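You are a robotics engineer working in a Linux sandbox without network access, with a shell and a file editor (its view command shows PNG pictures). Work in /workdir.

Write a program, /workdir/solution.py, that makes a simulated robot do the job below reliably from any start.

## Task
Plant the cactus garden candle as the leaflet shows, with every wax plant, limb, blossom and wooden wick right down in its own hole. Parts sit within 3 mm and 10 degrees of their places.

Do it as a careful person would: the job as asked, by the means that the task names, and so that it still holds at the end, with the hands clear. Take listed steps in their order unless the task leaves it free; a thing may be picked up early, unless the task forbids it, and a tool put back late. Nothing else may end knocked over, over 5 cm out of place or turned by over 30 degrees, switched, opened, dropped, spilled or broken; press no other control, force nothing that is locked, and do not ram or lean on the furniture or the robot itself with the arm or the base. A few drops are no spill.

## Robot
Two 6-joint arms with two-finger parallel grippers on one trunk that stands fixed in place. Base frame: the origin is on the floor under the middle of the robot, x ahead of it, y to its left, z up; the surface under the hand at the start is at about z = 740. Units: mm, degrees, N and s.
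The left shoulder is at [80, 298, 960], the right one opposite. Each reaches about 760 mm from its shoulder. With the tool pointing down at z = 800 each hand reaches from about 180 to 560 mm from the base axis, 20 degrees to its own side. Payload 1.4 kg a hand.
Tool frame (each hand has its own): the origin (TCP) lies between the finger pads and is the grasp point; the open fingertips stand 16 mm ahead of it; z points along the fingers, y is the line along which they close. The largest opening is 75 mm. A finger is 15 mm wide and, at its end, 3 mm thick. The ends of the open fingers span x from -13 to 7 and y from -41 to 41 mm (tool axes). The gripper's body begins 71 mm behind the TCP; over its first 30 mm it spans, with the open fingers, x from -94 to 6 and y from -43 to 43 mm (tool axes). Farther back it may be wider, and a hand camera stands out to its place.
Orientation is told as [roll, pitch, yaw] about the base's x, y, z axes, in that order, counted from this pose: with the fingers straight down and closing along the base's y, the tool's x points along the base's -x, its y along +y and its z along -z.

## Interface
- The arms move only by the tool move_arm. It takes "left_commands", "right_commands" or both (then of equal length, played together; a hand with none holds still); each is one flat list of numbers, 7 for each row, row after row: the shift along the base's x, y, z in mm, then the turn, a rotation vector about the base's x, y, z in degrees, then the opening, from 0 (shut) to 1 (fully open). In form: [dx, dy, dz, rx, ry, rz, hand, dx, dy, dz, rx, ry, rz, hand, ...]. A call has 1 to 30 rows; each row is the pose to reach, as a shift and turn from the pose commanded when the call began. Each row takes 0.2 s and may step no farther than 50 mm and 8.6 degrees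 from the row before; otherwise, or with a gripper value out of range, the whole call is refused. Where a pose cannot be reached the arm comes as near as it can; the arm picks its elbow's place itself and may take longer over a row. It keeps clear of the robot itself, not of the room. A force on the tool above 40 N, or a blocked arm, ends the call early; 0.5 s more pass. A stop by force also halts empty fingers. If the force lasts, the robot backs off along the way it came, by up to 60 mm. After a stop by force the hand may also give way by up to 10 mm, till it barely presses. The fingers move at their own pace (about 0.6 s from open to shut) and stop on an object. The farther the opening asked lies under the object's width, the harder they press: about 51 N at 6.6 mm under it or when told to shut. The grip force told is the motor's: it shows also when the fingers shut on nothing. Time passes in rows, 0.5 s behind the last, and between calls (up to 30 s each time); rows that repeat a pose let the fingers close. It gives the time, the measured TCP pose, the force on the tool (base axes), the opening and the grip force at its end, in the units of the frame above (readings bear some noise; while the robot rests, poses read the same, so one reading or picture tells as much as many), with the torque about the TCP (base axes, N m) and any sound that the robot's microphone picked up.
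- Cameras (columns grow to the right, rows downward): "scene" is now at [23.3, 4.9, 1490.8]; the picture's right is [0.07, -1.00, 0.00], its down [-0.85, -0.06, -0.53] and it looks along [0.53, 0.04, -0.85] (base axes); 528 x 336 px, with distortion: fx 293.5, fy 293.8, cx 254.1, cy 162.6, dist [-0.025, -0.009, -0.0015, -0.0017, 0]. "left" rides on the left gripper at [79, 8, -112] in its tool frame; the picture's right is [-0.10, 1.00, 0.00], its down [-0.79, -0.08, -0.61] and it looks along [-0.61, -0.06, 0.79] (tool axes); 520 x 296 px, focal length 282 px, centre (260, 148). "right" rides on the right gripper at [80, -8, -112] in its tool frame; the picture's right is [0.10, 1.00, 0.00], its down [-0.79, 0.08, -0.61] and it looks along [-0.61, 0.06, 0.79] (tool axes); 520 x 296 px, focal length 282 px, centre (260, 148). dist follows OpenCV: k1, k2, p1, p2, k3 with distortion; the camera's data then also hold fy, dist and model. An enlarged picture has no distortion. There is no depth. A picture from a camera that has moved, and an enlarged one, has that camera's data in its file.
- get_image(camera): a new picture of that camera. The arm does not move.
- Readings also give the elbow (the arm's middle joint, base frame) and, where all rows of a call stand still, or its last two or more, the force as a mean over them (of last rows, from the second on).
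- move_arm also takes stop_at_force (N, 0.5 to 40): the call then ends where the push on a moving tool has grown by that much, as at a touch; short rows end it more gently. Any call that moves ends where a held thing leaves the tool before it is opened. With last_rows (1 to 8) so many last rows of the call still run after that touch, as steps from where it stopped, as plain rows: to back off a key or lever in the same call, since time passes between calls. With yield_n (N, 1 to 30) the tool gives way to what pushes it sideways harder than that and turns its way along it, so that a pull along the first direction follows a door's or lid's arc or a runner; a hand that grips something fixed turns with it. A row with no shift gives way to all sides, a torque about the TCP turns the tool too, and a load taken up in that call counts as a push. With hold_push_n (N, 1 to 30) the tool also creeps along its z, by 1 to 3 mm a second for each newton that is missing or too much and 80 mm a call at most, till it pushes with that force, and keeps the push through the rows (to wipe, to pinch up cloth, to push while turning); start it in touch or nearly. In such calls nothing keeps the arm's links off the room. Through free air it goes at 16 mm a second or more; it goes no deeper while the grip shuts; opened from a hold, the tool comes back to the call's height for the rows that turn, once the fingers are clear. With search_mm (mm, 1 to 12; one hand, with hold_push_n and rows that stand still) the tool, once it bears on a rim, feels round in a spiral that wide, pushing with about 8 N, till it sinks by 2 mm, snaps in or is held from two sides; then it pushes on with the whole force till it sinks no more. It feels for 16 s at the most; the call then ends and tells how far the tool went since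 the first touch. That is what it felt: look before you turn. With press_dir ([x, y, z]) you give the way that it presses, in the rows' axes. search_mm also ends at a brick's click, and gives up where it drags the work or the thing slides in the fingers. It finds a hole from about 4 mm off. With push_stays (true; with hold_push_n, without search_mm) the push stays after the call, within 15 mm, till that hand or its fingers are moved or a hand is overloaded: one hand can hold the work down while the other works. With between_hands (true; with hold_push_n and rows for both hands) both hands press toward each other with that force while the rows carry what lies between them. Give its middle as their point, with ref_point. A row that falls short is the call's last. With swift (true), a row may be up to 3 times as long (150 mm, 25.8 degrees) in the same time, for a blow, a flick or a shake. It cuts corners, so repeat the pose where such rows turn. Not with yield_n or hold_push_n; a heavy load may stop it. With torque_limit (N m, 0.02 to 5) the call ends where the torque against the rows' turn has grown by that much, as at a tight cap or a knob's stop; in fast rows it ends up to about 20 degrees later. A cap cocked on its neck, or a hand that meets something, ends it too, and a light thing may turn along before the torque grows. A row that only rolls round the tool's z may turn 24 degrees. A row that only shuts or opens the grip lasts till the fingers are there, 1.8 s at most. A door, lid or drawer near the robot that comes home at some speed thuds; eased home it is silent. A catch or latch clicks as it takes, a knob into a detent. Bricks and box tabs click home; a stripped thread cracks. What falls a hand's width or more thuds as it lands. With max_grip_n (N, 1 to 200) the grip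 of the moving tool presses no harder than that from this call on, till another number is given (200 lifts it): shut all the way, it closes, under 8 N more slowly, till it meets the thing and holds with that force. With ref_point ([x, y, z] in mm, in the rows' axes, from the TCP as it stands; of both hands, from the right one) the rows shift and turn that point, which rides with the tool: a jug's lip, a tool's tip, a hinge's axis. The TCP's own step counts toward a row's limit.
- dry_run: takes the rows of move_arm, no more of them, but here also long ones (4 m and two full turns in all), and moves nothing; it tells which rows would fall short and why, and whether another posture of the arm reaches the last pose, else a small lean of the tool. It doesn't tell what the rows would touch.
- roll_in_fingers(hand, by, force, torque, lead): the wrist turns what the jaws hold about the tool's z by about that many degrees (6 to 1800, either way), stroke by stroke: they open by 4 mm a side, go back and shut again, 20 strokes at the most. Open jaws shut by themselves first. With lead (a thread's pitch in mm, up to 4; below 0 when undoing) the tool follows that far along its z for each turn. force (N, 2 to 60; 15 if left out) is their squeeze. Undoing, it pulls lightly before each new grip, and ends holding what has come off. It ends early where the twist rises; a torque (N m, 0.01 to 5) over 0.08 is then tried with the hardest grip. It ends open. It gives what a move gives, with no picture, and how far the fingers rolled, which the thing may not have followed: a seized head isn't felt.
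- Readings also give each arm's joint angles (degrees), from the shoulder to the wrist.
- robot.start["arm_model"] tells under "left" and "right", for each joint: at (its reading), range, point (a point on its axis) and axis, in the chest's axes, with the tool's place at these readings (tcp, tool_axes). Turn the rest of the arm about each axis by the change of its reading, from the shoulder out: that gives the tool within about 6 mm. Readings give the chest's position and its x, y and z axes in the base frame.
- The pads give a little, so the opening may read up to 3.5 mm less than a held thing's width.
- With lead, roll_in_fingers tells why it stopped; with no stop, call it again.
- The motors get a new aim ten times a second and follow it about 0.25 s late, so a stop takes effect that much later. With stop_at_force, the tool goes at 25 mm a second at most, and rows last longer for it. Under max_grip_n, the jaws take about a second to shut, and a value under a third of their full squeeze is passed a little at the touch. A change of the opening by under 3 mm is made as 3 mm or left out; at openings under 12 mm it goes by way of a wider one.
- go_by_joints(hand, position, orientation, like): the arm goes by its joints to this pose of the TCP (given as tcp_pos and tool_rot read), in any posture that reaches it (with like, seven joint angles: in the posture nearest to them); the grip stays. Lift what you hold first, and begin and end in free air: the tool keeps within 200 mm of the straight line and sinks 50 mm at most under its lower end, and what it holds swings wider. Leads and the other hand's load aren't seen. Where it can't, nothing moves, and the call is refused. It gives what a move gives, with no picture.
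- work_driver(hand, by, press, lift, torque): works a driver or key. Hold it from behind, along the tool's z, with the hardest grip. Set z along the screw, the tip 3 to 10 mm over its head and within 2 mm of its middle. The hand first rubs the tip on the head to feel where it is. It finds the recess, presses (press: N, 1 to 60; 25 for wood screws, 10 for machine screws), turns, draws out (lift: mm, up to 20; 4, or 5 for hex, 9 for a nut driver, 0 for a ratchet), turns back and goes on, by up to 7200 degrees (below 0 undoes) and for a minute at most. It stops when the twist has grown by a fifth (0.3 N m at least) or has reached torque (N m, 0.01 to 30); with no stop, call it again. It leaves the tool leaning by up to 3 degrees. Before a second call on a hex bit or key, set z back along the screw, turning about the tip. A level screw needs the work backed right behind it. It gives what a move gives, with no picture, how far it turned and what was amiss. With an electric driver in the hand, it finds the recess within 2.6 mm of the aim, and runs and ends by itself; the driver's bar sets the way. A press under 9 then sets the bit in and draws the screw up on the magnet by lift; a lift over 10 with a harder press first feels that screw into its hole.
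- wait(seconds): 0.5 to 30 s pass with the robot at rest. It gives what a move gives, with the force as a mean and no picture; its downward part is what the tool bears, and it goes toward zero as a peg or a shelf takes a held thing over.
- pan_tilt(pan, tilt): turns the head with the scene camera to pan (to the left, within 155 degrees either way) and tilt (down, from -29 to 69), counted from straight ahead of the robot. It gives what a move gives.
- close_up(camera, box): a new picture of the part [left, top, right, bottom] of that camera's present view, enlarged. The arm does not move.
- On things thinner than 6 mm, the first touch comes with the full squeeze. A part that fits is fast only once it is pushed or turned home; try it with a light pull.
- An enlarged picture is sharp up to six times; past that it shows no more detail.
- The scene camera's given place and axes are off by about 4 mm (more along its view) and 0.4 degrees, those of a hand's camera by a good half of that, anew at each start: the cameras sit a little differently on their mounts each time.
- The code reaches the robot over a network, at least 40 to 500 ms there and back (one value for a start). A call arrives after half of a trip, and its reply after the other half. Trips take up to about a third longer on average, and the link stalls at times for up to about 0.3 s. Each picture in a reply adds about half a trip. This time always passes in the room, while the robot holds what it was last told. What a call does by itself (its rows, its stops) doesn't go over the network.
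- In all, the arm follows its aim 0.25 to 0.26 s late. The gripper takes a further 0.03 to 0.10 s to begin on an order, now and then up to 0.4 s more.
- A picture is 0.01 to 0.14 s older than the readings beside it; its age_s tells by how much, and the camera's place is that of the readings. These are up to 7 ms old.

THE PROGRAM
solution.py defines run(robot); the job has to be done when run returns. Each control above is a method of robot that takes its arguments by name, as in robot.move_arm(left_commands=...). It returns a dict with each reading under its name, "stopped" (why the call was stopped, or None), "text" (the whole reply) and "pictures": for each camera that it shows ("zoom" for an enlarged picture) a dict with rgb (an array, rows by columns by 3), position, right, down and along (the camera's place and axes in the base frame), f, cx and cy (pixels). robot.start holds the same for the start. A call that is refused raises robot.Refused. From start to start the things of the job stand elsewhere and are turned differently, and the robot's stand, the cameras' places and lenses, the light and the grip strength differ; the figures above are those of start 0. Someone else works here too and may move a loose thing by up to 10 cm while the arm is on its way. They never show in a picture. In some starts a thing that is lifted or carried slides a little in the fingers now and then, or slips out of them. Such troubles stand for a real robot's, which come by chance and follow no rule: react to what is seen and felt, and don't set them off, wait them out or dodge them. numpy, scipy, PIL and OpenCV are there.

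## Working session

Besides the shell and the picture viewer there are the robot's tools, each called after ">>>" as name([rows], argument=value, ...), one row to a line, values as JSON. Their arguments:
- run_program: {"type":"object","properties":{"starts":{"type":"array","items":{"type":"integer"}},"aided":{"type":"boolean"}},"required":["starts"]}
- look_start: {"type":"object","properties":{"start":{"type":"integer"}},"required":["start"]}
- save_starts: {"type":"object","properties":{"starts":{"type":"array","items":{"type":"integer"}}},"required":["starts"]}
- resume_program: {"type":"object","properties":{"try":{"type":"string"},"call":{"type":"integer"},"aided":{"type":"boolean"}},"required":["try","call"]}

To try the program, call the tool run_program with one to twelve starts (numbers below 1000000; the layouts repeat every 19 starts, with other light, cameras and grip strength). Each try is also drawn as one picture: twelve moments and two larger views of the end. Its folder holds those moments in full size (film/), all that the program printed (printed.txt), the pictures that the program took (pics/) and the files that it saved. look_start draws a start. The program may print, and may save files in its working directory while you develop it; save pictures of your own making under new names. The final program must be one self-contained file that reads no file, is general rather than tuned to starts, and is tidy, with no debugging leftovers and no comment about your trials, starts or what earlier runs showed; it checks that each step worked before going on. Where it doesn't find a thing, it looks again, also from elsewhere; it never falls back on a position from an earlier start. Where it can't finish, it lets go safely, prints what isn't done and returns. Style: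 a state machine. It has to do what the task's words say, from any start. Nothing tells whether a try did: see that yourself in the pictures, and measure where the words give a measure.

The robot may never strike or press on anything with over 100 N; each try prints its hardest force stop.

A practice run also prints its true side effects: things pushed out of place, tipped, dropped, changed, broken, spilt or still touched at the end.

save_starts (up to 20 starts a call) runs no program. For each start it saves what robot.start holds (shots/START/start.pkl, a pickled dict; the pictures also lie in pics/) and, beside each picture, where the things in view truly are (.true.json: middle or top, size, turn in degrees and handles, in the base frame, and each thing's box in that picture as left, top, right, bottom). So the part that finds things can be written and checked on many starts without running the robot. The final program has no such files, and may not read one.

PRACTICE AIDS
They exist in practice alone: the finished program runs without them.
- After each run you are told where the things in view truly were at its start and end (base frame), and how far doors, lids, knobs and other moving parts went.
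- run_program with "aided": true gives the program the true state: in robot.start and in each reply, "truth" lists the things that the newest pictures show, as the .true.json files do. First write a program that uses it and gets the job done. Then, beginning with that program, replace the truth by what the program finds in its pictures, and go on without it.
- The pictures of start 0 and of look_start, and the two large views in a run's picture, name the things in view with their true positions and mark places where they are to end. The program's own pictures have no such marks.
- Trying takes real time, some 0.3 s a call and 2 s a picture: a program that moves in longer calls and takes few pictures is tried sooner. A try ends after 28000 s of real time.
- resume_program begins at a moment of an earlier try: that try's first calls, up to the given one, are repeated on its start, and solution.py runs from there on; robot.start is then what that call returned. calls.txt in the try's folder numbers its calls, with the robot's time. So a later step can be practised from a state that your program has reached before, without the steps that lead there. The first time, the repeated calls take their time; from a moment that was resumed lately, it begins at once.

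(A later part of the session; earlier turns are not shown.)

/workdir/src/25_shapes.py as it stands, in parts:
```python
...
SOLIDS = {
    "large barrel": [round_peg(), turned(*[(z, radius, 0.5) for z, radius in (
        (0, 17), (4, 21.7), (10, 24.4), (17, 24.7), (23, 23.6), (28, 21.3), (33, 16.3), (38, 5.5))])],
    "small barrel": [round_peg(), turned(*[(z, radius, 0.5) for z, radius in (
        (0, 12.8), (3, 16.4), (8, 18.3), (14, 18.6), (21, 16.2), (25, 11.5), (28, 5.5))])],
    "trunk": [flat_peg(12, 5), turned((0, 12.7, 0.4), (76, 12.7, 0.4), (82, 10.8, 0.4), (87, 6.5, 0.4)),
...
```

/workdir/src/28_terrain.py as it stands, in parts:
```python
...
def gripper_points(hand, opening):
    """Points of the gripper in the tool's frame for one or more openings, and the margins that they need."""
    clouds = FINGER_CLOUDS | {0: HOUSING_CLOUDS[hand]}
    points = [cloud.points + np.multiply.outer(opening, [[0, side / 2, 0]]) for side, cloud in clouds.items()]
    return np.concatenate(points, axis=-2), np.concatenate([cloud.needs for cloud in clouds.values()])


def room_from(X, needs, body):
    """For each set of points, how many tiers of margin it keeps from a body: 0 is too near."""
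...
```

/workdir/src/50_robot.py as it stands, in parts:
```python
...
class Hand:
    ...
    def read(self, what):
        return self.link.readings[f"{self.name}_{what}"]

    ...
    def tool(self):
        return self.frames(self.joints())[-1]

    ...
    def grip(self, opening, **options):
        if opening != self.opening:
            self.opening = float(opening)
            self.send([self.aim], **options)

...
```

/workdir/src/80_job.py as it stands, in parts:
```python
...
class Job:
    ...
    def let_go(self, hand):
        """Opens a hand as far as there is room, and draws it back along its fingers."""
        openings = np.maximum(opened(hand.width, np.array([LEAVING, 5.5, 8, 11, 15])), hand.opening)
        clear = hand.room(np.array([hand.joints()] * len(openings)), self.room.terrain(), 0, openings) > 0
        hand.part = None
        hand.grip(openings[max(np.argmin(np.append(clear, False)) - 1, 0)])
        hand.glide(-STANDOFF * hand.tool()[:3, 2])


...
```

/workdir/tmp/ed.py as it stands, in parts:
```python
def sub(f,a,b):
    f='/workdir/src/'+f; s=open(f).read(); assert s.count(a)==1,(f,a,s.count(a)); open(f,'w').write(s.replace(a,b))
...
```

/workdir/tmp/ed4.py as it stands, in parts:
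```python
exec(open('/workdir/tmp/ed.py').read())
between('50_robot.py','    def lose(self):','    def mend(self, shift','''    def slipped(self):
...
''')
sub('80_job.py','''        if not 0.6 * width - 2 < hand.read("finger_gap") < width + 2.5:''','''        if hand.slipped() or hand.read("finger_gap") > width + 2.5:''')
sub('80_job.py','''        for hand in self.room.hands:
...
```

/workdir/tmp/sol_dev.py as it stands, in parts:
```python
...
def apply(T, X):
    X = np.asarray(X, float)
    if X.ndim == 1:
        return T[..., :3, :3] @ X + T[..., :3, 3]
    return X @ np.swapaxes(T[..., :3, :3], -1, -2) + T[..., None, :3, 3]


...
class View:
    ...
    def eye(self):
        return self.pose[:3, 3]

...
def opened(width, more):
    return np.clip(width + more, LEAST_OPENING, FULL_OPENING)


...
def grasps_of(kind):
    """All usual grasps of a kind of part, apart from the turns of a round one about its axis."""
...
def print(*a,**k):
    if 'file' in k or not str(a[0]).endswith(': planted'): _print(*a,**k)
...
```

```bash
cd /workdir; cat src/28_terrain.py src/70_plan.py
```

```text
# ------------------------------------------------------ heights and spacing
GRID_CORNER, GRID_SHAPE = np.array([-330, -660]), (660, 1320)
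WALLS = 628.0
MARGINS = 1.5 ** np.arange(10)
TIERS = 4
TROUGH_SIDES = ([block((s * 53, s * 57.5), (-135, 135), (BOARD, RIM)) for s in (1, -1)]
                + [block((-57.5, 57.5), (s * 130.5, s * 135), (BOARD, RIM)) for s in (1, -1)])
FIXTURES = ([block((-222.5, 102.5), (-405, 405), (TABLE, BOARD)), block((-57.5, 57.5), (-135, 135), (BOARD, WAX))]
            + [block((x - 13, x + 13), (y - 13, y + 13), (BOARD, STAND_TOP)) for x, y, _ in STANDS] + TROUGH_SIDES)


def cells(X):
    i, j = (np.clip((X[..., k] - GRID_CORNER[k]).astype(np.int32), 0, GRID_SHAPE[k] - 1) for k in (0, 1))
    return i * GRID_SHAPE[1] + j


def raise_ground(heights, body):
    """A copy of a map of millimetres over the table, with the top of a body added."""
    heights = heights.copy()
    for solid, pose in body:
        corners = apply(pose, solid.corners)[:, :2] - GRID_CORNER
        low, high = (np.clip(v, 0, GRID_SHAPE).astype(int) for v in (corners.min(0) - 1, corners.max(0) + 2))
        window = np.s_[low[0]:high[0], low[1]:high[1]]
        planes = solid.planes @ inverse(pose)
        upward = planes[:, 2] >= 0
        xy = np.moveaxis(np.mgrid[window], 0, -1) + GRID_CORNER + 0.5
        z = (0.2 - xy @ planes[:, :2].T - planes[:, 3]) / (planes[:, 2] + np.where(upward, 1e-4, -1e-4))
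        top, bottom = z[..., upward].min(-1), z[..., ~upward].max(-1)
        heights[window] = np.maximum(heights[window], np.clip(np.where(top >= bottom, top - TABLE, 0), 0, 255).round())
    return heights


GROUND = raise_ground(np.zeros(GRID_SHAPE, np.uint8), [(solid, np.eye(4)) for solid in FIXTURES])


def ground_at(X, heights=GROUND):
    return TABLE + heights.ravel()[cells(X)]


def gaps(X, solid, pose):
    """About how far the points lie outside a solid."""
    planes = (solid.planes @ inverse(pose)).astype(np.float32)
    return (planes[:, :3] @ X.reshape(-1, 3).T.astype(np.float32) + planes[:, 3:]).max(0).reshape(X.shape[:-1])


def hidden(X, eye, heights=GROUND, body=()):
    """Which points the ground or a body hides from an eye."""
    ray = np.asarray(eye) - X
    way = X[..., None, :] + unit(ray)[..., None, :] * np.arange(2, 110, 3.0)[:, None]
    found = (way[..., 2] < ground_at(way, heights) - 0.5).any(-1)
    for solid, pose in body:
        planes = solid.planes @ inverse(pose)
        slope = ray @ planes[:, :3].T + 1e-9
        share = -(X @ planes[:, :3].T + planes[:, 3]) / slope
        found |= np.where(slope < 0, share, 0).max(-1).clip(0) < np.where(slope > 0, share, 1).min(-1).clip(None, 1)
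    return found


class Cloud:
    """Points on the skin of some solids, each with the number of the margin that it needs at the least."""

    def __init__(self, solids, spacing, margin):
        shares = np.array([(a, b, 12 - a - b) for a in range(13) for b in range(13 - a)]) / 12
        X = np.vstack([solid.corners for solid in solids] + [(shares @ solid.faces).reshape(-1, 3) for solid in solids])
        tree, covered, kept = cKDTree(X), np.zeros(len(X), bool), []
        for k, radius in enumerate(spacing(X) + np.zeros(len(X))):
            if not covered[k]:
                kept.append(k)
                covered[tree.query_ball_point(X[k], radius)] = True
        self.points = X[kept]
        self.needs = np.rint(np.log(margin(self.points) + np.zeros(len(kept))) / np.log(MARGINS[1])).astype(int).clip(0, 6)


def from_tips(X):
    return np.hypot(np.maximum(np.abs(X[:, 0]) - 6, 0), 16 - X[:, 2])


def gripper_cloud(solids):
    return Cloud(solids, lambda X: 2.9 + 0.15 * from_tips(X), lambda X: 0.8 + 0.04 * from_tips(X))


FINGER_CLOUDS = {side: gripper_cloud(solids) for side, solids in FINGERS.items()}
HOUSING_CLOUDS = {hand: gripper_cloud(solids) for hand, solids in HOUSING.items()}
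LINK_CLOUDS = [Cloud([solid], lambda X: 45, lambda X: 8) for solid in LINKS]
PART_CLOUDS = {kind: Cloud(solids, lambda X: 5, lambda X: 1.5) for kind, solids in SOLIDS.items()}


def gripper_points(hand, opening):
    """Points of the gripper in the tool's frame for one or more openings, and the margins that they need."""
    clouds = FINGER_CLOUDS | {0: HOUSING_CLOUDS[hand]}
    points = [cloud.points + np.multiply.outer(opening, [[0, side / 2, 0]]) for side, cloud in clouds.items()]
    return np.concatenate(points, axis=-2), np.concatenate([cloud.needs for cloud in clouds.values()])


def room_from(X, needs, body):
    """For each set of points, how many tiers of margin it keeps from a body: 0 is too near."""
    least, margins = np.full(len(X), np.inf), np.broadcast_to(MARGINS[needs], X.shape[:2])
    middle = X[:, ::8].mean(1)
    reach = np.linalg.norm(X[:1] - middle[:1, None], axis=-1).max(initial=0) + 60
    for solid, pose in body:
        near = (least >= 1) & (gaps(middle, solid, pose) < reach)
        if near.any():
            least[near] = np.minimum(least[near], (gaps(X[near], solid, pose) / margins[near]).min(1))
    return np.searchsorted(MARGINS[:TIERS], least, side="right")


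def room_from_gripper(X, needs, hand, openings):
    """Tiers of margin for sets of points in a tool's frame, each with its own opening of that gripper."""
    folded = X.copy()
    folded[..., 1] = np.abs(X[..., 1]) - openings[:, None] / 2
    return np.minimum(room_from(folded, needs, [(solid, np.eye(4)) for solid in FINGERS[1]]),
                      room_from(X, needs, [(solid, np.eye(4)) for solid in HOUSING[hand]]))


class Terrain:
    """What a hand has to keep clear of: a map of heights, the walls, and one more body."""

    def __init__(self, heights, body):
        self.heights, self.body, self.levels = heights, body, []
        grown, done = heights, 0
        for margin in MARGINS:
            more = int(round(margin)) - done
            offsets = np.arange(-more, more + 1)
            grown, done = cv2.dilate(grown, (np.hypot(offsets, offsets[:, None]) < more + 0.5).astype(np.uint8)), done + more
            self.levels.append(grown.ravel())
        self.levels = np.concatenate(self.levels)

    def room(self, X, needs):
        """For each set of points, how many tiers of margin it keeps: 0 is too near."""
        needs = np.broadcast_to(needs, X.shape[:2])
        tiers, index = np.zeros(len(X), int), cells(X) + needs.astype(np.int32) * self.heights.size
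        alive = np.flatnonzero((np.abs(X[..., 1]) < WALLS).all(1))
        for tier in range(TIERS):
            floor = self.levels[index[alive] + tier * self.heights.size] + (TABLE + MARGINS[needs[alive] + tier])
            alive = alive[(X[alive, :, 2] >= floor).all(1)]
            tiers[alive] += 1
        clear = tiers > 0
        tiers[clear] = np.minimum(tiers[clear], room_from(X[clear], needs[clear], self.body))
        return tiers


# ----------------------------------------------------------------- planning
BY_SEAT, BY_HANDOVER, DEAD_END = 3.5, 4.5, 30.0


def strain(q, margin):
    """The cost of postures that come near the ends of the joints."""
    bend = np.abs(q[..., 4])
    costs = (14 - margin).clip(0) / 5 + (8 - margin).clip(0) + (bend - 55).clip(0) / 15
    return np.where((margin > 3) & (bend < 78), costs, np.inf)


@dataclass(eq=False)
class Way:
    """How a part gets on from a grasp: into a hole, or at the joints `meeting` into a grasp of the other hand."""
    cost: float = np.inf
    hand: Hand = None
    grasp: np.ndarray = None
    width: float = 0.0
    target: np.ndarray = None
    meeting: np.ndarray = None
    next_grasp: np.ndarray = None
    next_width: float = 0.0


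def cheapest(ways):
    return min(ways, key=lambda way: way.cost, default=Way())


class Planner:
    """Finds the cheapest way of one part to one of some poses, each of which has a cost of its own.

    After failures the costs of the grasps are shuffled, so that other ones get their turn.
    """

    def __init__(self, room, part, goals, failures):
        self.room, self.part, self.goals = room, part, goals
        self.terrain, self.spins, grasps = room.terrain(part), spins_of(part.kind), grasps_of(part.kind)
        self.chance = np.random.default_rng(failures)
        self.grasps = grasps.dearer(min(1.5 * failures, 6) * self.chance.random(len(grasps)) ** 0.5)

    def access(self, hand, pose, grasps, more):
        """The cost of each grasp on the part at a pose, with the way in and out, and the part's best spin for it."""
        poses = pose @ self.spins
        tools, openings = poses @ grasps.tools[:, None], opened(grasps.widths, more)
        costs = strain(*hand.solve(tools))
        g, s = np.nonzero(np.isfinite(costs))
        for rows in np.array_split(np.arange(len(g)), len(g) // 1500 + 1):
            points, needs = gripper_points(hand.name, openings[g[rows]])
            costs[g[rows], s[rows]] += CRAMP[self.terrain.room(apply(tools[g[rows], s[rows]], points), needs)]
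        costs += 0.004 * np.abs(hand.solve(tools)[0][..., 4:]).sum(-1)
        costs[np.argsort(np.argsort(costs, axis=1), axis=1) > 2] = np.inf
        for distance, rise in ((STANDOFF, 0), (0, LIFT), (0, 0), (14, 0), (0, 12)):
            g, s = np.nonzero(np.isfinite(costs))
            q, margin = hand.solve(shifted(backed(tools[g, s], distance), rise * UP))
            tiers = hand.room(q, self.terrain, 0, (openings if distance else (grasps.widths - 2).clip(0))[g], [])
            costs[g, s] += 0.15 * (strain(q, margin) + CRAMP[tiers])
        return costs.min(1), poses[costs.argmin(1)]

    def placing(self, hand, grasps, targets):
        """The cost of putting the part down from each grasp, and the pose to put it in."""
        best, poses = np.full(len(grasps), np.inf), np.zeros((len(grasps), 4, 4))
        for target, extra in targets:
            costs, spun = self.access(hand, shifted(target, 1.5 * UP), grasps, LEAVING)
            better = costs + extra < best
            best[better], poses[better] = costs[better] + extra, shifted(spun[better], -1.5 * UP)
        return best, poses

    def picking(self, hand, pose, grasps):
        """The grasps that can take the part from a pose, turned as they have to be."""
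        costs, spun = self.access(hand, pose, grasps, TAKING)
        return Grasps(inverse(pose) @ spun @ grasps.tools, grasps.widths, grasps.costs).dearer(costs)

    def finishing(self, hand, targets):
        return self.grasps.dearer(self.placing(hand, self.grasps, targets)[0])

    def free_stands(self):
        return [seat for seat in SEATS[self.part.kind] if seat[2, 3] < WAX and self.room.fits(self.part, seat)]

    def stopovers(self):
        """Seats from which the part can be taken to its goal, with the cost of that."""
        last = {hand: self.finishing(hand, self.goals) for hand in self.room.hands}
        seats = [seat for seat in self.free_stands()
                 if self.part not in self.room.lying() or not same_place(self.part.kind, seat, self.part.pose, 6, 30)]
        seats.sort(key=lambda seat: max(apart(seat, self.room.link.base @ hand.root)[0] for hand in last))
        costs = [min(self.picking(hand, seat, grasps).costs.min(initial=np.inf) for hand, grasps in last.items())
                 for seat in seats[:6]]
        return [(seat, cost + BY_SEAT) for seat, cost in zip(seats, costs) if cost < np.inf]

    def direct(self, hand, held, targets):
        costs, poses = self.placing(hand, held, targets)
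        if not np.isfinite(costs).any():
            return Way()
        k = (costs + held.costs).argmin()
        return Way(costs[k] + held.costs[k], hand, held.tools[k], held.widths[k], poses[k])

    def pairs(self, giver, held, taken):
        """Pairs of grasps that leave each other room, cheapest first: their cost, their numbers, and the second one as spun."""
        chance = np.random.default_rng(0)
        i, j = (np.argsort(grasps.costs + chance.random(len(grasps)))[:600] for grasps in (held, taken))
        axes = self.spins[:, :3, :3] @ taken.tools[j, None, :3, 2:3]
        cos = np.einsum("ia,jsa->ijs", held.tools[i, :3, 2], axes[..., 0])
        rank = (held.costs[i, None, None] + taken.costs[j, None] + 3 * chance.random(cos.shape, np.float32)
                + np.where(cos < 0.55, 2 * cos.clip(0), np.inf))
        a, b, s = np.unravel_index(np.argsort(rank, axis=None)[:min(6000, np.isfinite(rank).sum())], rank.shape)
        i, j, spun = i[a], j[b], self.spins[s] @ taken.tools[j[b]]
        tiers = np.full(len(i), TIERS)
        for one, two in ((0, TAKING), (TAKING, 0)):
            sides = [(giver.name, held.tools[i], held.widths[i] + one), (giver.other.name, spun, taken.widths[j] + two)]
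            for (name, tools, openings), (other, frames, gap) in (sides, sides[::-1]):
                for rows in np.array_split(np.flatnonzero(tiers), 6):
                    points, needs = gripper_points(name, openings[rows])
                    X = apply(inverse(frames[rows]) @ tools[rows], points)
                    tiers[rows] = np.minimum(tiers[rows], room_from_gripper(X, np.maximum(needs, 2), other, gap[rows]))
        costs = held.costs[i] + taken.costs[j] + 1.3 * CRAMP[tiers]
        return [(costs[k], i[k], j[k], spun[k]) for k in np.argsort(costs) if tiers[k]]

    def postures(self, hand):
        """Joints and tool frames with which a hand can offer a part in front of the trough."""
        turns = tool_turn(*(grid.ravel() for grid in np.meshgrid(
            np.arange(-150, 151, 15), np.arange(5, 111, 13), np.arange(-180, 180, 20))))
        places = apply(self.room.link.base, [(x, y, z) for x, z in ((370, 910), (430, 850), (470, 900)) for y in (-70, 0, 70)])
        tools = frame(turns[:, None], places).reshape(-1, 4, 4)
        q, margin = hand.solve(tools)
        costs = np.where(margin > 8, strain(q, margin) + fall_risk(tools[:, :3, 3]) / 25, np.inf)
        good = np.isfinite(costs)
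        costs = costs[good] - 0.2 * np.minimum(hand.marks_in_view(tools[good] @ hand.mount), 3)
        return q[good], tools[good], costs

    def meeting(self, giver, postures, grasp, width, next_grasp, next_width):
        """The cost and the giver's joints of the best posture for a handover."""
        q, tools, costs = postures
        taker, poses = giver.other, tools @ inverse(grasp)
        (at, margin), (before, spare) = (taker.solve(backed(poses @ next_grasp, distance)) for distance in (0, STANDOFF))
        away, rest = giver.solve(backed(tools, STANDOFF))
        costs = costs + strain(at, margin - 4) + 0.3 * strain(before, spare - 2) + 0.3 * strain(away, rest)
        best = np.argsort(costs)[:min(120, np.isfinite(costs).sum())]
        for hand, joints, gap in ((giver, q, width), (taker, at, next_width), (taker, before, next_width), (giver, away, width)):
            best = best[hand.room(joints[best], self.terrain, 5, opened(gap, TAKING), []) > 1]
        best = best[self.terrain.room(apply(poses[best], PART_CLOUDS[self.part.kind].points), 5) > 2]
        costs[best] -= 0.3 * np.minimum(taker.marks_in_view(taker.cameras(before[best])), 3)
        for k in best[np.argsort(costs[best])][:8]:
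            if all(hand.room(joints[k:k + 1], self.terrain, 5, gap, list(zip(LINKS, hand.other.frames(others[k]))))[0] > 1
                   for hand, joints, others, gap in ((taker, at, q, next_width), (giver, q, at, width))):
                return costs[k] + 1.5, q[k]
        return np.inf, None

    def handovers(self, giver, held, taken, count):
        """The cheapest ways to pass the part from some grasps of a hand to some of the other one."""
        if not len(held) or not len(taken):
            return []
        ways, postures, tried = [], self.postures(giver), []
        for cost, i, j, spun in self.pairs(giver, held, taken):
            offset = inverse(held.tools[i]) @ spun
            key = np.r_[offset[:3, :3].ravel(), held.tools[i, 2, :3] * (count > 10)]
            if tried and np.linalg.norm(tried - key, axis=1).min() < 0.25:
                continue
            tried.append(key)
            more, q = self.meeting(giver, postures, held.tools[i], held.widths[i], spun, taken.widths[j])
            if q is not None:
                ways.append(Way(cost + more + BY_HANDOVER, giver, held.tools[i], held.widths[i], None, q, spun, taken.widths[j]))
            if len(ways) == count or len(tried) == 150:
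                break
        return ways

    def best(self, sources):
        """The cheapest way from some grasps of each hand, trying the roundabout ones only if they can pay."""
        sources = {hand: held for hand, held in sources.items() if len(held)}
        least = min((held.costs.min() for held in sources.values()), default=np.inf)
        way, targets = cheapest(self.direct(hand, held, self.goals) for hand, held in sources.items()), self.goals
        if way.cost > least + BY_SEAT + 2:
            targets = self.goals + self.stopovers()
            way = cheapest([way] + [self.direct(hand, held, targets[len(self.goals):]) for hand, held in sources.items()])
        if way.cost > least + BY_HANDOVER + 4:
            way = cheapest([way] + [found for hand, held in sources.items()
                                    for found in self.handovers(hand, held, self.finishing(hand.other, targets), 6)])
        if way.cost > least + 2 * BY_HANDOVER + 6:
            for hand, held in sources.items():
                back = self.handovers(hand.other, self.grasps, self.finishing(hand, targets), 40)
                between = Grasps([w.grasp for w in back], [w.width for w in back], [w.cost for w in back])
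                way = cheapest([way] + self.handovers(hand, held, between, 6))
        return way

    def from_rest(self):
        return self.best({hand: self.picking(hand, self.part.pose, self.grasps) for hand in self.room.hands})

    def from_hand(self, hand, planned):
        """The way on from the grasp as it is seen, or else as it was planned, if that is much the same."""
        near = same_place(self.part.kind, hand.hold, inverse(planned), 4, 8)
        grasps = Grasps([inverse(hand.hold), planned], [hand.width] * 2, [0, 3 if near else np.inf])
        return self.best({hand: grasps.dearer(0)})

    def to_stand(self, hand):
        """The way to put a held part back into a free stand."""
        return self.direct(hand, Grasps([inverse(hand.hold)], [hand.width], [0]), [(seat, 0) for seat in self.free_stands()])

    def rescue(self):
        """A way to take a part that has no usual way, if need be with the fingers brushing the ground."""
        pose, sources = self.part.pose, {}
        for hand in self.room.hands:
            found = []
            for _ in range(8):
                grasps = odd_grasps(self.part.kind, pose, self.chance)
                grasps = grasps.dearer(strain(*hand.solve(pose @ grasps.tools)))
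                for distance, give in ((0, 4), (0, 2), (0, 0), (14, 2), (STANDOFF, 0)):
                    q, margin = hand.solve(shifted(backed(pose @ grasps.tools, distance), give * UP))
                    tiers = np.concatenate([hand.room(q[rows], self.terrain, 0, opened(grasps.widths[rows], TAKING), [])
                                            for rows in np.array_split(np.arange(len(q)), len(q) // 1000 + 1)])
                    cramp = CRAMP[tiers].clip(0, np.inf if distance or give == 4 else 4)
                    grasps = grasps.dearer(np.where(margin > 0, cramp * (0.3 if distance else 1), np.inf))
                grasps = fitting(self.part.kind, grasps)
                found += zip(grasps.tools, grasps.widths, grasps.costs)
            if found:
                sources[hand] = Grasps(*zip(*sorted(found, key=lambda entry: entry[2])[:300]))
        takings = [Way(held.costs[0] + DEAD_END, hand, held.tools[0], held.widths[0]) for hand, held in sources.items()]
        return cheapest(takings + [self.best(sources)])

    def laying(self, hand):
        """The way to lay a held part down on a free spot in front of the trough, as low as it will lie."""
        R = tool_turn(*(grid.ravel() for grid in np.meshgrid(np.arange(-60, 61, 15), np.arange(0, 81, 10), np.arange(-110, 111, 20))))
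        load = apply(hand.hold, PART_CLOUDS[self.part.kind].points) @ R.transpose(0, 2, 1)
        middles, gap = R @ apply(hand.hold, MIDDLES[self.part.kind]), opened(hand.width, LEAVING)
        lowest = np.minimum(load[..., 2].min(1), (R[:, 2] @ gripper_points(hand.name, gap)[0].T).min(1) - 4)
        heights = middles[:, 2] - lowest
        ways = []
        for spot in [(x, y, BOARD) for x in (-150, -115) for y in range(-150, 151, 50)]:
            tools = frame(R, spot - np.c_[middles[:, :2], lowest])
            crowded = ground_at(spot + 15 * np.mgrid[-3:4, -3:4, :1].reshape(3, -1).T, self.terrain.heights) > BOARD
            costs = strain(*hand.solve(tools)) + heights / 3 + crowded.sum() + (lowest < load[..., 2].min(1) - 3) * 3
            best = np.argsort(costs)[:60]
            for way in (6 * UP, LIFT * UP, -STANDOFF * R[best, :, 2]):
                q, margin = hand.solve(shifted(tools[best], way))
                costs[best] += 0.3 * strain(q, margin) + CRAMP[hand.room(q, self.terrain, 0, gap, [])]
            k = best[costs[best].argmin()]
            ways.append(Way(costs[k], hand, target=tools[k] @ hand.hold))
        return cheapest(ways)
```

```bash
cd /workdir; cat src/60_room.py src/75_goals.py
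```

```text
# ----------------------------------------------------------------- the room
KIT = [("large barrel", "green"), ("trunk", "green"), ("large pad", "lime"), ("small barrel", "teal"),
       ("wick", "brown"), ("wick", "brown"), ("leafy rosette", "purple"), ("plump rosette", "green"),
       ("rose", "red"), ("plump rosette", "blue"), ("pale rosette", "white"), ("blossom", "pink"),
       ("blossom", "yellow"), ("blossom", "orange"), ("arm", "green"), ("arm", "green"),
       ("small pad", "lime"), ("small pad", "lime")]
PARKING = {name: np.array([25.0 * side, -45, 120, 70, 0, 0]) for name, side in SIDE.items()}
PEDESTAL = [block((-300, 158), (-480, 480), (0, 895)), block((-300, 80), (-90, 90), (0, 1600))]
LOOSE_HEIGHT = block((-280, 260), (-WALLS, WALLS), (TABLE, 850))


class Part:
    def __init__(self, kind, colour):
        self.kind, self.colour = kind, colour
        self.pose, self.merit, self.views, self.doubtful = None, 0.0, [], False

    def __str__(self):
        return f"{self.colour} {self.kind}"

    def body(self):
        return [(solid, self.pose) for solid in SOLIDS[self.kind]]

    def points(self):
        return apply(self.pose, PART_CLOUDS[self.kind].points)

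    def middle(self):
        return apply(self.pose, MIDDLES[self.kind])


class Room:
    """The robot, the parts, and the ways to see where they are."""

    def __init__(self, robot):
        self.link = Link(robot)
        self.head = Head(self.link)
        self.hands = left, right = [Hand(self.link, name) for name in SIDE]
        left.other, right.other = right, left
        self.parts = [Part(*entry) for entry in KIT]
        self.leaflet, self.sockets, self.wary, self.terrains = [], [], True, {}

    def lying(self):
        """The parts that have a known place and are in no hand."""
        return [part for part in self.parts if part.pose is not None and all(hand.part is not part for hand in self.hands)]

    def robot(self):
        return [piece for hand in self.hands for piece in hand.body()]

    def terrain(self, without=None):
        """All that is in the way. While the robot is wary, parts may stand anywhere."""
        parts = [part for part in self.lying() if part is not without]
        body = self.leaflet + [(solid, self.link.base) for solid in PEDESTAL] + [(LOOSE_HEIGHT, np.eye(4))] * self.wary
        key = (len(body), *(part.pose.tobytes() for part in parts))
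        if key not in self.terrains:
            heights = raise_ground(GROUND, [piece for part in parts for piece in part.body()])
            self.terrains = dict(list(self.terrains.items())[-1:]) | {key: Terrain(heights, body)}
        return self.terrains[key]

    def go(self, hand, q):
        """Moves an arm clear of all else; the other arm makes way if it has to."""
        for makes_way in (not hand.aloof(q[None])[0], True):
            if makes_way and not hand.other.part:
                hand.other.reach(PARKING[hand.other.name], self.terrain())
            if hand.reach(q, self.terrain()):
                return
        raise Trouble(f"the {hand.name} arm has no clear way")

    def park(self):
        for hand in sorted(self.hands, key=lambda hand: -hand.tool()[2, 3]):
            self.go(hand, PARKING[hand.name])
            hand.grip(FULL_OPENING)

    def find_board(self):
        """Finds the board and the leaflet with the scene camera."""
        for pan, tilt, zoom in ((0, 52, 2.6), (0, 52, 2.0), (4, 48, 2.3), (-4, 56, 3.0)):
            self.link.base = np.eye(4)
            self.head.turn(pan, tilt)
            view = self.head.look(np.array([560, -20, WAX]), zoom)
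            spots = view.ground(dark_spots(view.rgb, 11)[:, :2], WAX)
            count, board = lay_holes(MARKS[:len(TROUGH_HOLES)], ((5, 10), (0, 2), (6, 9)), spots, 0.05)
            if count < 7:
                continue
            self.link.base = inverse(board)
            views = [self.head.look(np.array([-50, y, STAND_TOP]), 4, learn=True) for y in (0, -260, 260)]
            self.head.wide.cast = colour_cast(views)
            leaflet = find_leaflet(self.head.look(np.array([200, 0, 860]), 2.2))
            if leaflet is not None:
                self.leaflet = [(solid, leaflet) for solid in LEAFLET]
                return
        raise Trouble("the trough and its leaflet are not in sight")

    def calibrate(self, hand):
        """Shows the holes to a hand's camera from postures that differ as much as can be."""
        side, terrain = SIDE[hand.name], self.terrain()
        q, cameras = map(np.concatenate, zip(*(hand.lookouts(np.array([-30, side * y, WAX]), (230, 300))
                                               for y in (0, 120, 240))))
        marks = hand.marks_in_view(cameras)
        good = np.flatnonzero((marks > 6) & (hand.frames(q)[-1][:, 2, 3] > 885))
        good = good[hand.room(q[good], terrain, least=5) == TIERS]
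        q, cameras, marks = q[good], cameras[good], marks[good]
        steepest = (marks - 25 * cameras[:, 2, 2] - np.abs(q[:, 4:]).sum(1) / 10).argmax()
        chosen, fingers = [steepest], []
        for _ in range(9):
            chosen.append((cdist(q * [2, 1, 1, 1, 1, 0.6], q[chosen] * [2, 1, 1, 1, 1, 0.6]).min(1) + marks).argmax())
        while chosen:
            if not hand.reach(q[chosen.pop(0)], terrain):
                continue
            chosen.sort(key=lambda k: np.abs(q[k] - hand.aim).max())
            hand.look()
            if len(fingers) < 4:
                fingers.append(hand.zoom(hand.tool()[:3, 3], 32))
                if len(fingers) == 4:
                    hand.find_fingers(fingers)
        if len(hand.calibration.sightings) < 6:
            raise Trouble(f"the {hand.name} camera does not find the holes")
        hand.cast = colour_cast([sighting[1] for sighting in hand.calibration.sightings])

    def visible(self, points, eye, body, without=None):
        return 1 - hidden(points, eye, self.terrain(without).heights, body + self.leaflet).mean()

    def face(self, hand, points, eyes, slope, part):
        """Brings a free hand's camera to where it sees the points well, and otherwise than other eyes do."""
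        X = points.mean(0)
        q, cameras = hand.lookouts(X, (210, 270, 350, 470))
        q, cameras = np.vstack([hand.aim, q]), np.concatenate([[hand.cameras(hand.aim)], cameras])
        ways, distances = unit(cameras[:, :3, 3] - X), np.linalg.norm(cameras[:, :3, 3] - X, axis=1)
        slopes = np.degrees(np.arcsin(ways[:, 2])).clip(1)
        worth = (0.25 * np.minimum(hand.marks_in_view(cameras), 4) - (np.log(slopes / slope) / 0.33) ** 2
                 - distances / 170 - np.linalg.norm((q - hand.aim) * LEVERS, axis=1) / 700)
        for eye in eyes:
            worth -= 4 * (ways @ unit(eye - X)) ** 4
        worth[0] += 0.7 if in_sight(cameras[0], X, 0.72) and distances[0] > 190 else -100
        other, found = hand.other.body() + (part.body()[1:] if part else []), []
        for batch in np.array_split(np.argsort(-worth)[:1500], 15):
            for k in batch[(hand.room(q[batch], self.terrain(), least=5) >= 3) & hand.aloof(q[batch])][:25]:
                own = gripper(hand.name, cameras[k] @ inverse(hand.mount), hand.opening)[:6]
                found.append((worth[k] - 7 * (1 - self.visible(points, cameras[k, :3, 3], own + other, part)), k))
            if found and max(found)[0] > worth[batch].min(initial=np.inf):
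                break
        for _, k in sorted(found, reverse=True)[:4]:
            if hand.reach(q[k], self.terrain()):
                break

    def observe(self, points, part=None, movers=(), slope=42, focus=None, before=()):
        """Enlarged views of some points from the cameras that see them.

        The movers first find new sides from which they see the points, or at least a focus among them.
        """
        points = points[::1 + len(points) // 40]
        X = points.mean(0)
        radius = np.linalg.norm(points - X, axis=1).max() + 16
        eyes = [hand.cameras(hand.aim)[:3, 3] for hand in self.hands if hand not in movers] + [view.eye for view in before]
        for hand in sorted(movers, key=lambda hand: -SIDE[hand.name] * X[1]):
            self.face(hand, points if focus is None else focus, eyes, slope, part)
            eyes.append(hand.cameras(hand.aim)[:3, 3])
        views = []
        for hand in movers if before else self.hands:
            if hand.wide is None and in_sight(hand.cameras(hand.aim), X, 0.95):
                hand.look()
            if (hand.wide and hand.wide.shows(X, 10)
                    and self.visible(points, hand.wide.eye, hand.in_view() + hand.other.body(), part) > 0.25):
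                views.append(hand.zoom(X, radius))
        if all(view.hand for view in before) and self.visible(points, self.head.wide.eye, self.robot(), part) > 0.4:
            views.append(self.head.look(X, 6))
        for view in views:
            view.robot = self.robot()
        return views

    def sight(self, view, part, X):
        """What a view tells of a part near X, apart from the robot and the other things."""
        colour, peg = part.colour, None
        inside, outside = segment(view, colour, view.scale(X), 0.4 if colour == "orange" else 0.15)
        dark = view.rgb.max(2) < min(0.5 * np.percentile(view.rgb.max(2), 97), 110)
        robot = silhouette(view, view.robot, 2) | silhouette(view, view.robot, 9) & dark
        leaflet = silhouette(view, self.leaflet, 3)
        others = [other for other in self.parts if other is not part and other.pose is not None]

        def covers(test, grow):
            return silhouette(view, [piece for other in others if test(other) for piece in other.body()], grow)

        def behind(other):
            return np.linalg.norm(other.middle() - view.eye) > np.linalg.norm(X - view.eye) + 8

        like, ahead = covers(lambda other: alike(colour, other.colour), 1.8), covers(lambda other: other.colour == "white", 1.8)
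        if self.leaflet and (apply(inverse(self.leaflet[0][1]), np.array([X, view.eye]))[:, 2] * [-1, 1] > 0).all():
            ahead |= leaflet
        if part.kind in BALLS:
            endways = part.pose is not None and abs(unit(view.eye - X) @ part.pose[:3, 2]) > 0.75
            inside = bridged(inside & ~like, (12 if endways else 2) * view.scale(X)) | inside
        sole = find_sole(view, X, part.pose) if colour == "white" else None
        if sole is not None:
            inside |= silhouette(view, [(SOLE, sole), (SOLIDS[part.kind][0], sole)])
            peg = view.project(apply(sole, PEG_MIDDLE))
        plain, outside = inside & ~like, outside & ~inside
        if colour == "white":
            plain &= ~robot
        elif part.pose is not None:
            off, twins = off_colour(view.chroma, colour) - view.nearest, covers(lambda other: other.colour == colour, 1.8)
            plain |= morph(inside & (off <= 0), cv2.MORPH_OPEN, 0.7 * view.scale(X)) & ~twins
            foreign = morph(off > np.where(like, 0.07, 0.3), cv2.MORPH_CLOSE, 0.7 * view.scale(X)) & (view.rgb.max(2) > 28)
            foreign &= ~silhouette(view, part.body()[:1], 3.5)
            outside |= foreign & covers(behind, 1) & ~covers(lambda other: not behind(other), 2) & ~twins & ~plain
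        return Sight(view, plain & ~ahead, outside & ~robot & ~ahead, leaflet | morph(like, cv2.MORPH_DILATE, 2), peg)

    def refit(self, part, views, shift, turn, reach=5, about=None, pegs=False, loose=True, least=0.04):
        """Fits a part near its known pose, and mends the places of the views and their hands by what the fit shows.

        A loose part may lie three times as far off as `shift` and `turn` tell, if the views clearly show that.
        It tells whether the evidence for the fit outweighs that against it by `least`.
        """
        sights = [self.sight(view, part, part.middle()) for view in views]
        faint = [part.colour == "white" and abs(unit(view.eye - part.middle()) @ part.pose[:3, 2]) < 0.4
                 and view.hand and view.hand.part is not part for view in views]
        for k, view in enumerate(views):
            if faint[k] and not all(faint):
                sights[k] = Sight(view, *np.zeros((2, *view.size[::-1]), bool))
            if sights[k].peg is None and (pegs or part.colour == "white"):
                sights[k].peg = find_peg(view, part.kind, part.pose)
        if part.colour == "white" and all(sight.peg is None for sight in sights):
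            turn = turn / 2
        fit = fit_part(part.kind, sights, part.pose, shift, turn, reach, about)
        if loose:
            far = fit_part(part.kind, sights, part.pose, 3 * shift, 3 * turn, reach, about)
            fit = far if far.merit > max(fit.merit + 0.04, 0.2) else fit
        if fit.agree < least + 2.5 * fit.clash + 0.5 * fit.spill:
            return False
        for view, miss, slack in zip(views, fit.shifts, fit.slacks):
            view.mend(miss, slack)
        part.pose = fit.pose
        for hand in self.hands:
            if hand.part is part:
                hand.hold = inverse(hand.tool()) @ fit.pose
        return True

    def sits(self, part, seat):
        """Whether a part is seen to sit in a seat. If not, its place is in doubt."""
        for movers in ([], self.hands):
            part.pose = seat
            views = self.observe(part.points(), part, movers, 30)
            seen = self.refit(part, views, np.array([0.4, 0.4, 2]), 2, 4, frame(p=seat[:3, 3]), loose=False)
            part.pose, part.doubtful = seat, not (seen and same_place(part.kind, part.pose, seat, 2.5, 8))
            if not part.doubtful:
                break
        return not part.doubtful

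    def missing(self, colour=None):
        return [part for part in self.parts if part.pose is None and colour in (None, part.colour)]

    def tiles(self, places, zoom):
        views, robot = [self.head.look(np.array([x, y, STAND_TOP]), zoom) for x, y in places], self.robot()
        for view in views:
            view.robot = robot
        return views

    def sweep(self, slope):
        """Wide views of the whole table from the hands' cameras."""
        views = []
        for y in (420, 220, 20, -20, -220, -420):
            hand = self.hands[y < 0]
            for x in (-160, 110):
                self.face(hand, np.array([x, y, WAX + 5]) + 30 * CROSS * [1, 1, 0], [], slope, None)
                hand.look()
                hand.wide.robot = self.robot()
                views.append(hand.wide)
            if y in (20, -420):
                self.go(hand, PARKING[hand.name])
        return views

    def patches(self, view, colour):
        """Areas, places and radii of the patches of a colour on the table that no known thing accounts for."""
        scale = view.scale(view.ground(view.size / 2, STAND_TOP))
        known = [piece for part in self.parts if part.pose is not None for piece in part.body()]
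        mask = segment(view, colour, scale, 0)[0] & ~silhouette(view, self.leaflet + view.robot + known, 3)
        if colour == "white":
            mask = bridged(mask & ~silhouette(view, [(solid, np.eye(4)) for solid in TROUGH_SIDES], 3), 9 * scale)
        mask = morph(mask, cv2.MORPH_OPEN, (7 if colour == "white" else 1.5) * scale)
        _, _, stats, centres = cv2.connectedComponentsWithStats(mask.astype(np.uint8))
        high, low = (view.ground(centres[1:], z + 12) for z in (WAX, BOARD))
        X = np.where(ground_at(high)[:, None] >= WAX, high, low)
        sizes = stats[1:] / view.scale(X)[:, None]
        areas, radii = sizes[:, 4] / view.scale(X), sizes[:, 2:4].max(1) / 2
        good = (areas > 30) & (radii < 110) & (np.abs(X[:, :2] - [-10, 0]) < [265, WALLS - 10]).all(1)
        return list(zip(areas[good], X[good], radii[good].clip(18)))

    def search(self, part, views, X, radius):
        """The best fit of a part within a radius of X, or None."""
        sights, near = [self.sight(view, part, X) for view in views], turned((-radius, radius), (radius, radius))
        blobs = [sight.inside & silhouette(sight.view, [(near, frame(p=X))]) & ~silhouette(sight.view, self.leaflet, 3)
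                 for sight in sights]
        areas = np.array([blob.sum() / view.scale(X) ** 2 for blob, view in zip(blobs, views)])
        starts = [pose for k in np.argsort(-areas)[:2] if areas[k] > 0.02 * SIZES[part.kind] ** 2
                  for pose in guesses(part.kind, sights[k], blobs[k], X[2] - 30, 3 if SYMMETRY[part.kind] > 1 else 6)]
        seats = np.array([*SEATS[part.kind], *(seat for name, seat in self.sockets if name == str(part))])
        return search_part(part.kind, sights, starts, seats) if starts else None

    def identify(self, colour, X, radius, least=0.42):
        """Looks closely at a patch of colour and takes it for the missing part that suits it best, if one does."""
        views, parts = [], {str(part): part for part in self.missing() if alike(part.colour, colour)}.values()
        for slope in (42, 65):
            views += self.observe(X + radius * CROSS * [1, 1, 0.4], None, self.hands, slope, before=views)
            fits = [(part, self.search(part, views, X, radius + 6)) for part in parts] if views else []
            fits = [(part, fit) for part, fit in fits if fit and fit.merit > (least if part.colour == colour else 0.7)]
            part, fit = max(fits, key=lambda entry: (entry[1].merit - 0.15) * SIZES[entry[0].kind], default=(None, None))
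            if len(views) > 1 and (fit.merit > 0.7 if fit else len(views) > 2):
                break
        if fit:
            part.pose, part.merit, part.views, part.doubtful = fit.pose, fit.merit, views, False
        return bool(fit)

    def pursue(self, colour, views, least):
        """Follows up the patches of a colour in some views until no part of that colour is missing."""
        vain = []
        while self.missing(colour) and len(vain) < 4:
            leads = [patch for view in views for patch in self.patches(view, colour)]
            leads = [lead[1:] for lead in sorted(leads, key=lambda lead: -lead[0])]
            if colour == "brown":
                leads = [(apply(seat, 10 * UP), 20) for seat in SEATS["wick"][2:] if self.vacant(seat[:3, 3])] + leads
            leads = [(X, radius) for X, radius in leads if all(np.linalg.norm(X - seen) > 20 for seen in vain)]
            if not leads:
                return
            if not self.identify(colour, *leads[0], least):
                vain.append(leads[0][0])

    def survey(self):
        """Finds the parts whose places are not known: with the scene camera first, then with the hands' cameras."""
        for part in [part for part in self.lying() if part.doubtful]:
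            X, part.pose, self.wary = part.middle(), None, True
            self.identify(part.colour, X, SIZES[part.kind] / 2)
        sought = self.missing()
        for slope, least in ((None, 0.42), (75, 0.35), (45, 0.22)):
            if self.missing():
                self.park()
                self.wary = True
                views = self.sweep(slope) if slope else self.tiles([(x, y) for x in (-150, 110) for y in (465, 155, -155, -465)], 3.6)
                for colour in ("green", "teal", "lime", "purple", "red", "blue", "pink", "yellow", "orange", "white", "brown"):
                    self.pursue(colour, views, least)
        self.wary = False
        for part in sorted(sought, key=lambda part: -part.merit):
            if part.pose is not None and part.merit < 0.75:
                fit = self.search(part, part.views, part.middle(), SIZES[part.kind] / 2)
                if fit and fit.merit > part.merit:
                    part.pose, part.merit = fit.pose, fit.merit
            part.views = []
        self.link.free = np.array([self.vacant(mark) for mark in MARKS])

    def vacant(self, hole):
        return all(np.linalg.norm(part.pose[:3, 3] - hole) > 6 for part in self.lying())

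    def fits(self, part, seat):
        """Whether a part can be lowered into a seat without meeting another."""
        points = PART_CLOUDS[part.kind].points
        X = apply(shifted(seat, 3 * UP), points[points[:, 2] >= 0])
        return self.terrain(part).room(X[None], np.array(0))[0] > 0

    def follow_board(self, views):
        """Takes in that the board has been pushed, if the scene camera shows the holes of the stands elsewhere."""
        spots = np.vstack([view.ground(dark_spots(view.rgb, 11)[:, :2], STAND_TOP - CHAMFER) for view in views])
        misses, pairs = cdist(spots, ROUND_STANDS), np.argwhere(ROUND_STANDS[:, 1, None] > ROUND_STANDS[:, 1] + 300)
        count, board = lay_holes(ROUND_STANDS, pairs, spots[misses.min(1) < 33], 0.006)
        if count < 4.5 + (misses < 3).any(0).sum() / 2 or np.linalg.norm(apply(board, ROUND_STANDS) - ROUND_STANDS, axis=1).max() < 4:
            return False
        back = inverse(board)
        self.link.base, self.leaflet, self.terrains = back @ self.link.base, [(solid, back @ T) for solid, T in self.leaflet], {}
        for calibration in (camera.calibration for camera in (self.head, *self.hands)):
            calibration.sightings = [(reading, view, apply(back, X), seen) for reading, view, X, seen in calibration.sightings]
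        for part in self.lying():
            part.doubtful |= ground_at(part.middle()) < WAX
        return True

    def audit(self):
        """Forgets the places of the parts that the scene camera shows to be elsewhere."""
        views = self.tiles([(-60, y) for y in (340, 0, -340)], 2.8)
        for view in [] if self.follow_board(views) else views:
            for part in self.lying():
                if part.colour not in ("white", "brown") and view.shows(part.middle(), 25):
                    core = morph(silhouette(view, part.body()), cv2.MORPH_ERODE, 2)
                    sight = self.sight(view, part, part.middle())
                    if (core & sight.outside).sum() > 0.45 * core.sum() and not hidden(part.middle()[None], view.eye)[0]:
                        part.pose = None


# ------------------------------------------------------------------ the job
@dataclass(eq=False)
class Goal:
    """A hole that the leaflet shows a part in: in the trough, or on the part of another goal."""
    step: int
    name: str
    place: np.ndarray
    carrier: object = None
    part: Part = None
    failures: float = 0

    def ready(self):
        return not self.carrier or self.carrier.part is not None and self.carrier.part.pose is not None

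    @property
    def kind(self):
        return self.name.split(" ", 1)[1]

    def poses(self):
        """The pose that the leaflet shows and, at a cost, one that looks the same."""
        pose = self.carrier.part.pose @ self.place if self.carrier else self.place
        return [(pose, 0.0)] + [(pose @ SPINS[2][1], 25.0)] * (SYMMETRY[self.kind] == 2)

    def holds(self, pose, distance, degrees):
        return pose is not None and self.ready() and same_place(self.kind, pose, self.poses()[0][0], distance, degrees)


def leaflet_goals():
    def in_trough(step, name, hole):
        return Goal(step, name, frame(axis_turn(2, -90), (*TROUGH_HOLES[hole][:2], WAX)))

    def on(carrier, name, x, z, yaw=0):
        return Goal(4, name, frame(axis_turn(2, yaw), (x, 0, z)), carrier)

    barrel, trunk, pad, left_wick, right_wick, small = first = [in_trough(2, name, hole) for name, hole in (
        ("green large barrel", "large barrel"), ("green trunk", "trunk"), ("lime large pad", "large pad"),
        ("brown wick", "left wick"), ("brown wick", "right wick"), ("teal small barrel", "small barrel"))]
    rosettes = [in_trough(3, f"{colour} {kind}", colour + " rosette") for kind, colour in KIT if "rose" in kind]
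    return first + rosettes + [on(trunk, "green arm", -32, 41), on(trunk, "green arm", 32, 53),
                               on(pad, "lime small pad", -12.5, 53, 180), on(pad, "lime small pad", 12.5, 53),
                               on(trunk, "yellow blossom", 0, 87), on(barrel, "pink blossom", 0, 38),
                               on(small, "orange blossom", 0, 28)]
```

```bash
cd /workdir; cat tmp/p1.py; cat build.sh; cat tmp/e.py; cat tmp/e1.py; grep -n "class Part" -A32 src/35_fit.py src/60_room.py | head -5
```

```text
exec(open('tmp/lib.py').read())
def runof(k): return sorted(glob.glob(f'runs/02[234]_start{k}/state.pkl'))[-1].split('/')[1]
def lean(T): return np.degrees(np.arccos(-T[2,2]))
def simulate(k,only=None):
    room=stateroom(runof(k)); goals=leaflet_goals(); out=[]
    for goal in goals:
        t=time.process_time(); cands=[p for p in room.parts if str(p)==goal.name and all(g.part is not p for g in goals)]; kind=cands[0].kind; P=goal.poses()[0][0]
        if only and not re.search(only,goal.name): part=cands[0]; part.pose=P; goal.part=part; continue
        ways=[(Planner(room,p,goal.poses(),0).from_rest(),p) for p in cands]
        way,part=min(ways,key=lambda e:e[0].cost); txt=''
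        if way.hand is None:
            txt='RESCUE '; way,part=min([(Planner(room,p,goal.poses(),0).rescue(),p) for p in cands],key=lambda e:e[0].cost)
        txt+='%.1f '%way.cost; cost=way.cost
        for n in range(6):
            if way.hand is None: txt+='FAIL'; cost=99; break
            h=way.hand
            if h.part is None: txt+='%s%.0f/w%.0f'%(h.name[0].upper(),lean(part.pose@way.grasp),way.width)
            if way.target is not None:
                h.part=None; part.pose=way.target; txt+='>%.0f'%lean(part.pose@way.grasp)
                if apart(part.pose,P)[0]<3:
                    if SYMMETRY[part.kind]==2 and apart(part.pose,P)[1]>90: txt+=' flipped'
                    break
                txt+=' seat(%d,%d) '%tuple(part.pose[:2,3]); way=Planner(room,part,goal.poses(),0).from_rest()
            else:
                h.part=None; o=h.other; o.part=part; o.hold=inverse(way.next_grasp); o.width=way.next_width; part.pose=h.frames(way.meeting)[-1]@inverse(way.grasp)
                txt+=' PASS w%.0f'%o.width; way=Planner(room,part,goal.poses(),0).from_hand(o,way.next_grasp)
        for h in room.hands: h.part=None
        part.pose=P; goal.part=part
        if cost>LIMIT: out.append(f"{goal.name.split(' ',1)[1] if 'ros' not in goal.name and 'bloss' not in goal.name else goal.name.split()[0]}: {txt} [{time.process_time()-t:.0f}s]")
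    print(k,int(room.link.base[0,3]),'; '.join(out),flush=True)
LIMIT=8
if __name__=='__main__':
    for k in sys.argv[2:]: simulate(int(k),sys.argv[1])
    import resource; print('mem',resource.getrusage(0).ru_maxrss/1000)
cd /workdir; cat src/[0-9]*.py "$@" > solution.py
def STOP(job,name): return job.troubles>14
def STOP(job,name): return job.troubles>8 or name=='choose' and CALLS[0]>int(open('/workdir/tmp/resume.txt').read().split('/')[-1][:-5])+60 and any(g.part is job.part and g.part for g in job.goals)
src/60_room.py:14:class Part:
src/60_room.py-15-    def __init__(self, kind, colour):
src/60_room.py-16-        self.kind, self.colour = kind, colour
src/60_room.py-17-        self.pose, self.merit, self.views, self.doubtful = None, 0.0, [], False
src/60_room.py-18-
```

```bash
cd /workdir; cp -r src tmp/src_ctx13; cat > tmp/x.py <<'EOF'
exec(open('/workdir/tmp/ed.py').read())
sub('80_job.py','''        """Opens a hand as far as there is room, and draws it back along its fingers."""
''','''        """Opens a hand as far as there is room, also among the part's own branches, and draws it back along its fingers."""
''')
sub('80_job.py','''        hand.part = None
        hand.grip(openings[max(np.argmin(np.append(clear, False)) - 1, 0)])
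''','''        openings = openings[max(np.argmin(np.append(clear, False)) - 1, 0)::-1]
        body = hand.part.body() if hand.part and hand.part.pose is not None else []
        tiers = room_from(apply(hand.tool(), gripper_points(hand.name, openings)[0]), 0, body)
        hand.part = None
        hand.grip(openings[tiers.argmax()])
''')
EOF
python tmp/x.py; export OMP_NUM_THREADS=1; cat > tmp/x2.py <<'EOF'
exec(open('tmp/lib.py').read())
for kind in SOLIDS:
    g=grasps_of(kind); body=[(s,np.eye(4)) for s in SOLIDS[kind]]
    out=[]
    for more in (3.5,5.5,7,8,11,15):
        t=np.concatenate([room_from(apply(g.tools[r],gripper_points('left',opened(g.widths[r],more))[0]),0,body) for r in np.array_split(np.arange(len(g)),len(g)//400+1)])
        out.append(np.bincount(t,minlength=5).tolist())
    print(kind,len(g),out)
EOF
python tmp/x2.py
```

```text
large barrel 480 [[0, 0, 229, 251, 0], [0, 0, 0, 323, 157], [0, 0, 0, 0, 480], [0, 0, 0, 0, 480], [0, 0, 0, 0, 480], [0, 0, 0, 0, 480]]
small barrel 961 [[0, 1, 790, 170, 0], [0, 1, 0, 924, 36], [0, 1, 0, 0, 960], [0, 1, 0, 0, 960], [0, 1, 0, 0, 960], [0, 1, 0, 0, 960]]
trunk 4242 [[2, 87, 4153, 0, 0], [12, 56, 162, 4012, 0], [12, 54, 162, 345, 3669], [12, 64, 170, 356, 3640], [76, 88, 230, 394, 3454], [242, 176, 206, 244, 3374]]
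large pad 960 [[0, 0, 792, 168, 0], [0, 0, 0, 880, 80], [0, 0, 0, 0, 960], [0, 0, 0, 0, 960], [0, 0, 0, 0, 960], [0, 0, 0, 0, 960]]
small pad 1920 [[0, 0, 1356, 564, 0], [0, 0, 0, 1673, 247], [0, 0, 0, 2, 1918], [0, 0, 0, 0, 1920], [0, 0, 0, 0, 1920], [0, 0, 0, 0, 1920]]
wick 3840 [[0, 0, 1920, 0, 1920], [0, 0, 0, 1920, 1920], [0, 0, 0, 0, 3840], [0, 0, 0, 0, 3840], [0, 0, 0, 0, 3840], [0, 0, 0, 0, 3840]]
arm 577 [[0, 1, 575, 1, 0], [0, 1, 0, 576, 0], [0, 1, 0, 0, 576], [0, 1, 0, 0, 576], [0, 1, 0, 0, 576], [0, 0, 0, 1, 576]]
blossom 385 [[0, 1, 257, 127, 0], [0, 1, 0, 361, 23], [0, 1, 0, 17, 367], [0, 1, 0, 0, 384], [0, 0, 1, 0, 384], [0, 0, 0, 1, 384]]
leafy rosette 193 [[0, 1, 118, 74, 0], [0, 1, 0, 164, 28], [0, 1, 0, 25, 167], [0, 1, 0, 0, 192], [0, 1, 0, 0, 192], [0, 1, 0, 0, 192]]
pale rosette 193 [[0, 1, 118, 74, 0], [0, 1, 0, 164, 28], [0, 1, 0, 25, 167], [0, 1, 0, 0, 192], [0, 1, 0, 0, 192], [0, 1, 0, 0, 192]]
plump rosette 193 [[0, 1, 71, 121, 0], [0, 1, 0, 144, 48], [0, 1, 0, 6, 186], [0, 1, 0, 0, 192], [0, 1, 0, 0, 192], [0, 1, 0, 0, 192]]
rose 193 [[0, 1, 70, 122, 0], [0, 1, 0, 143, 49], [0, 1, 0, 16, 176], [0, 1, 0, 0, 192], [0, 1, 0, 0, 192], [0, 1, 0, 0, 192]]
```

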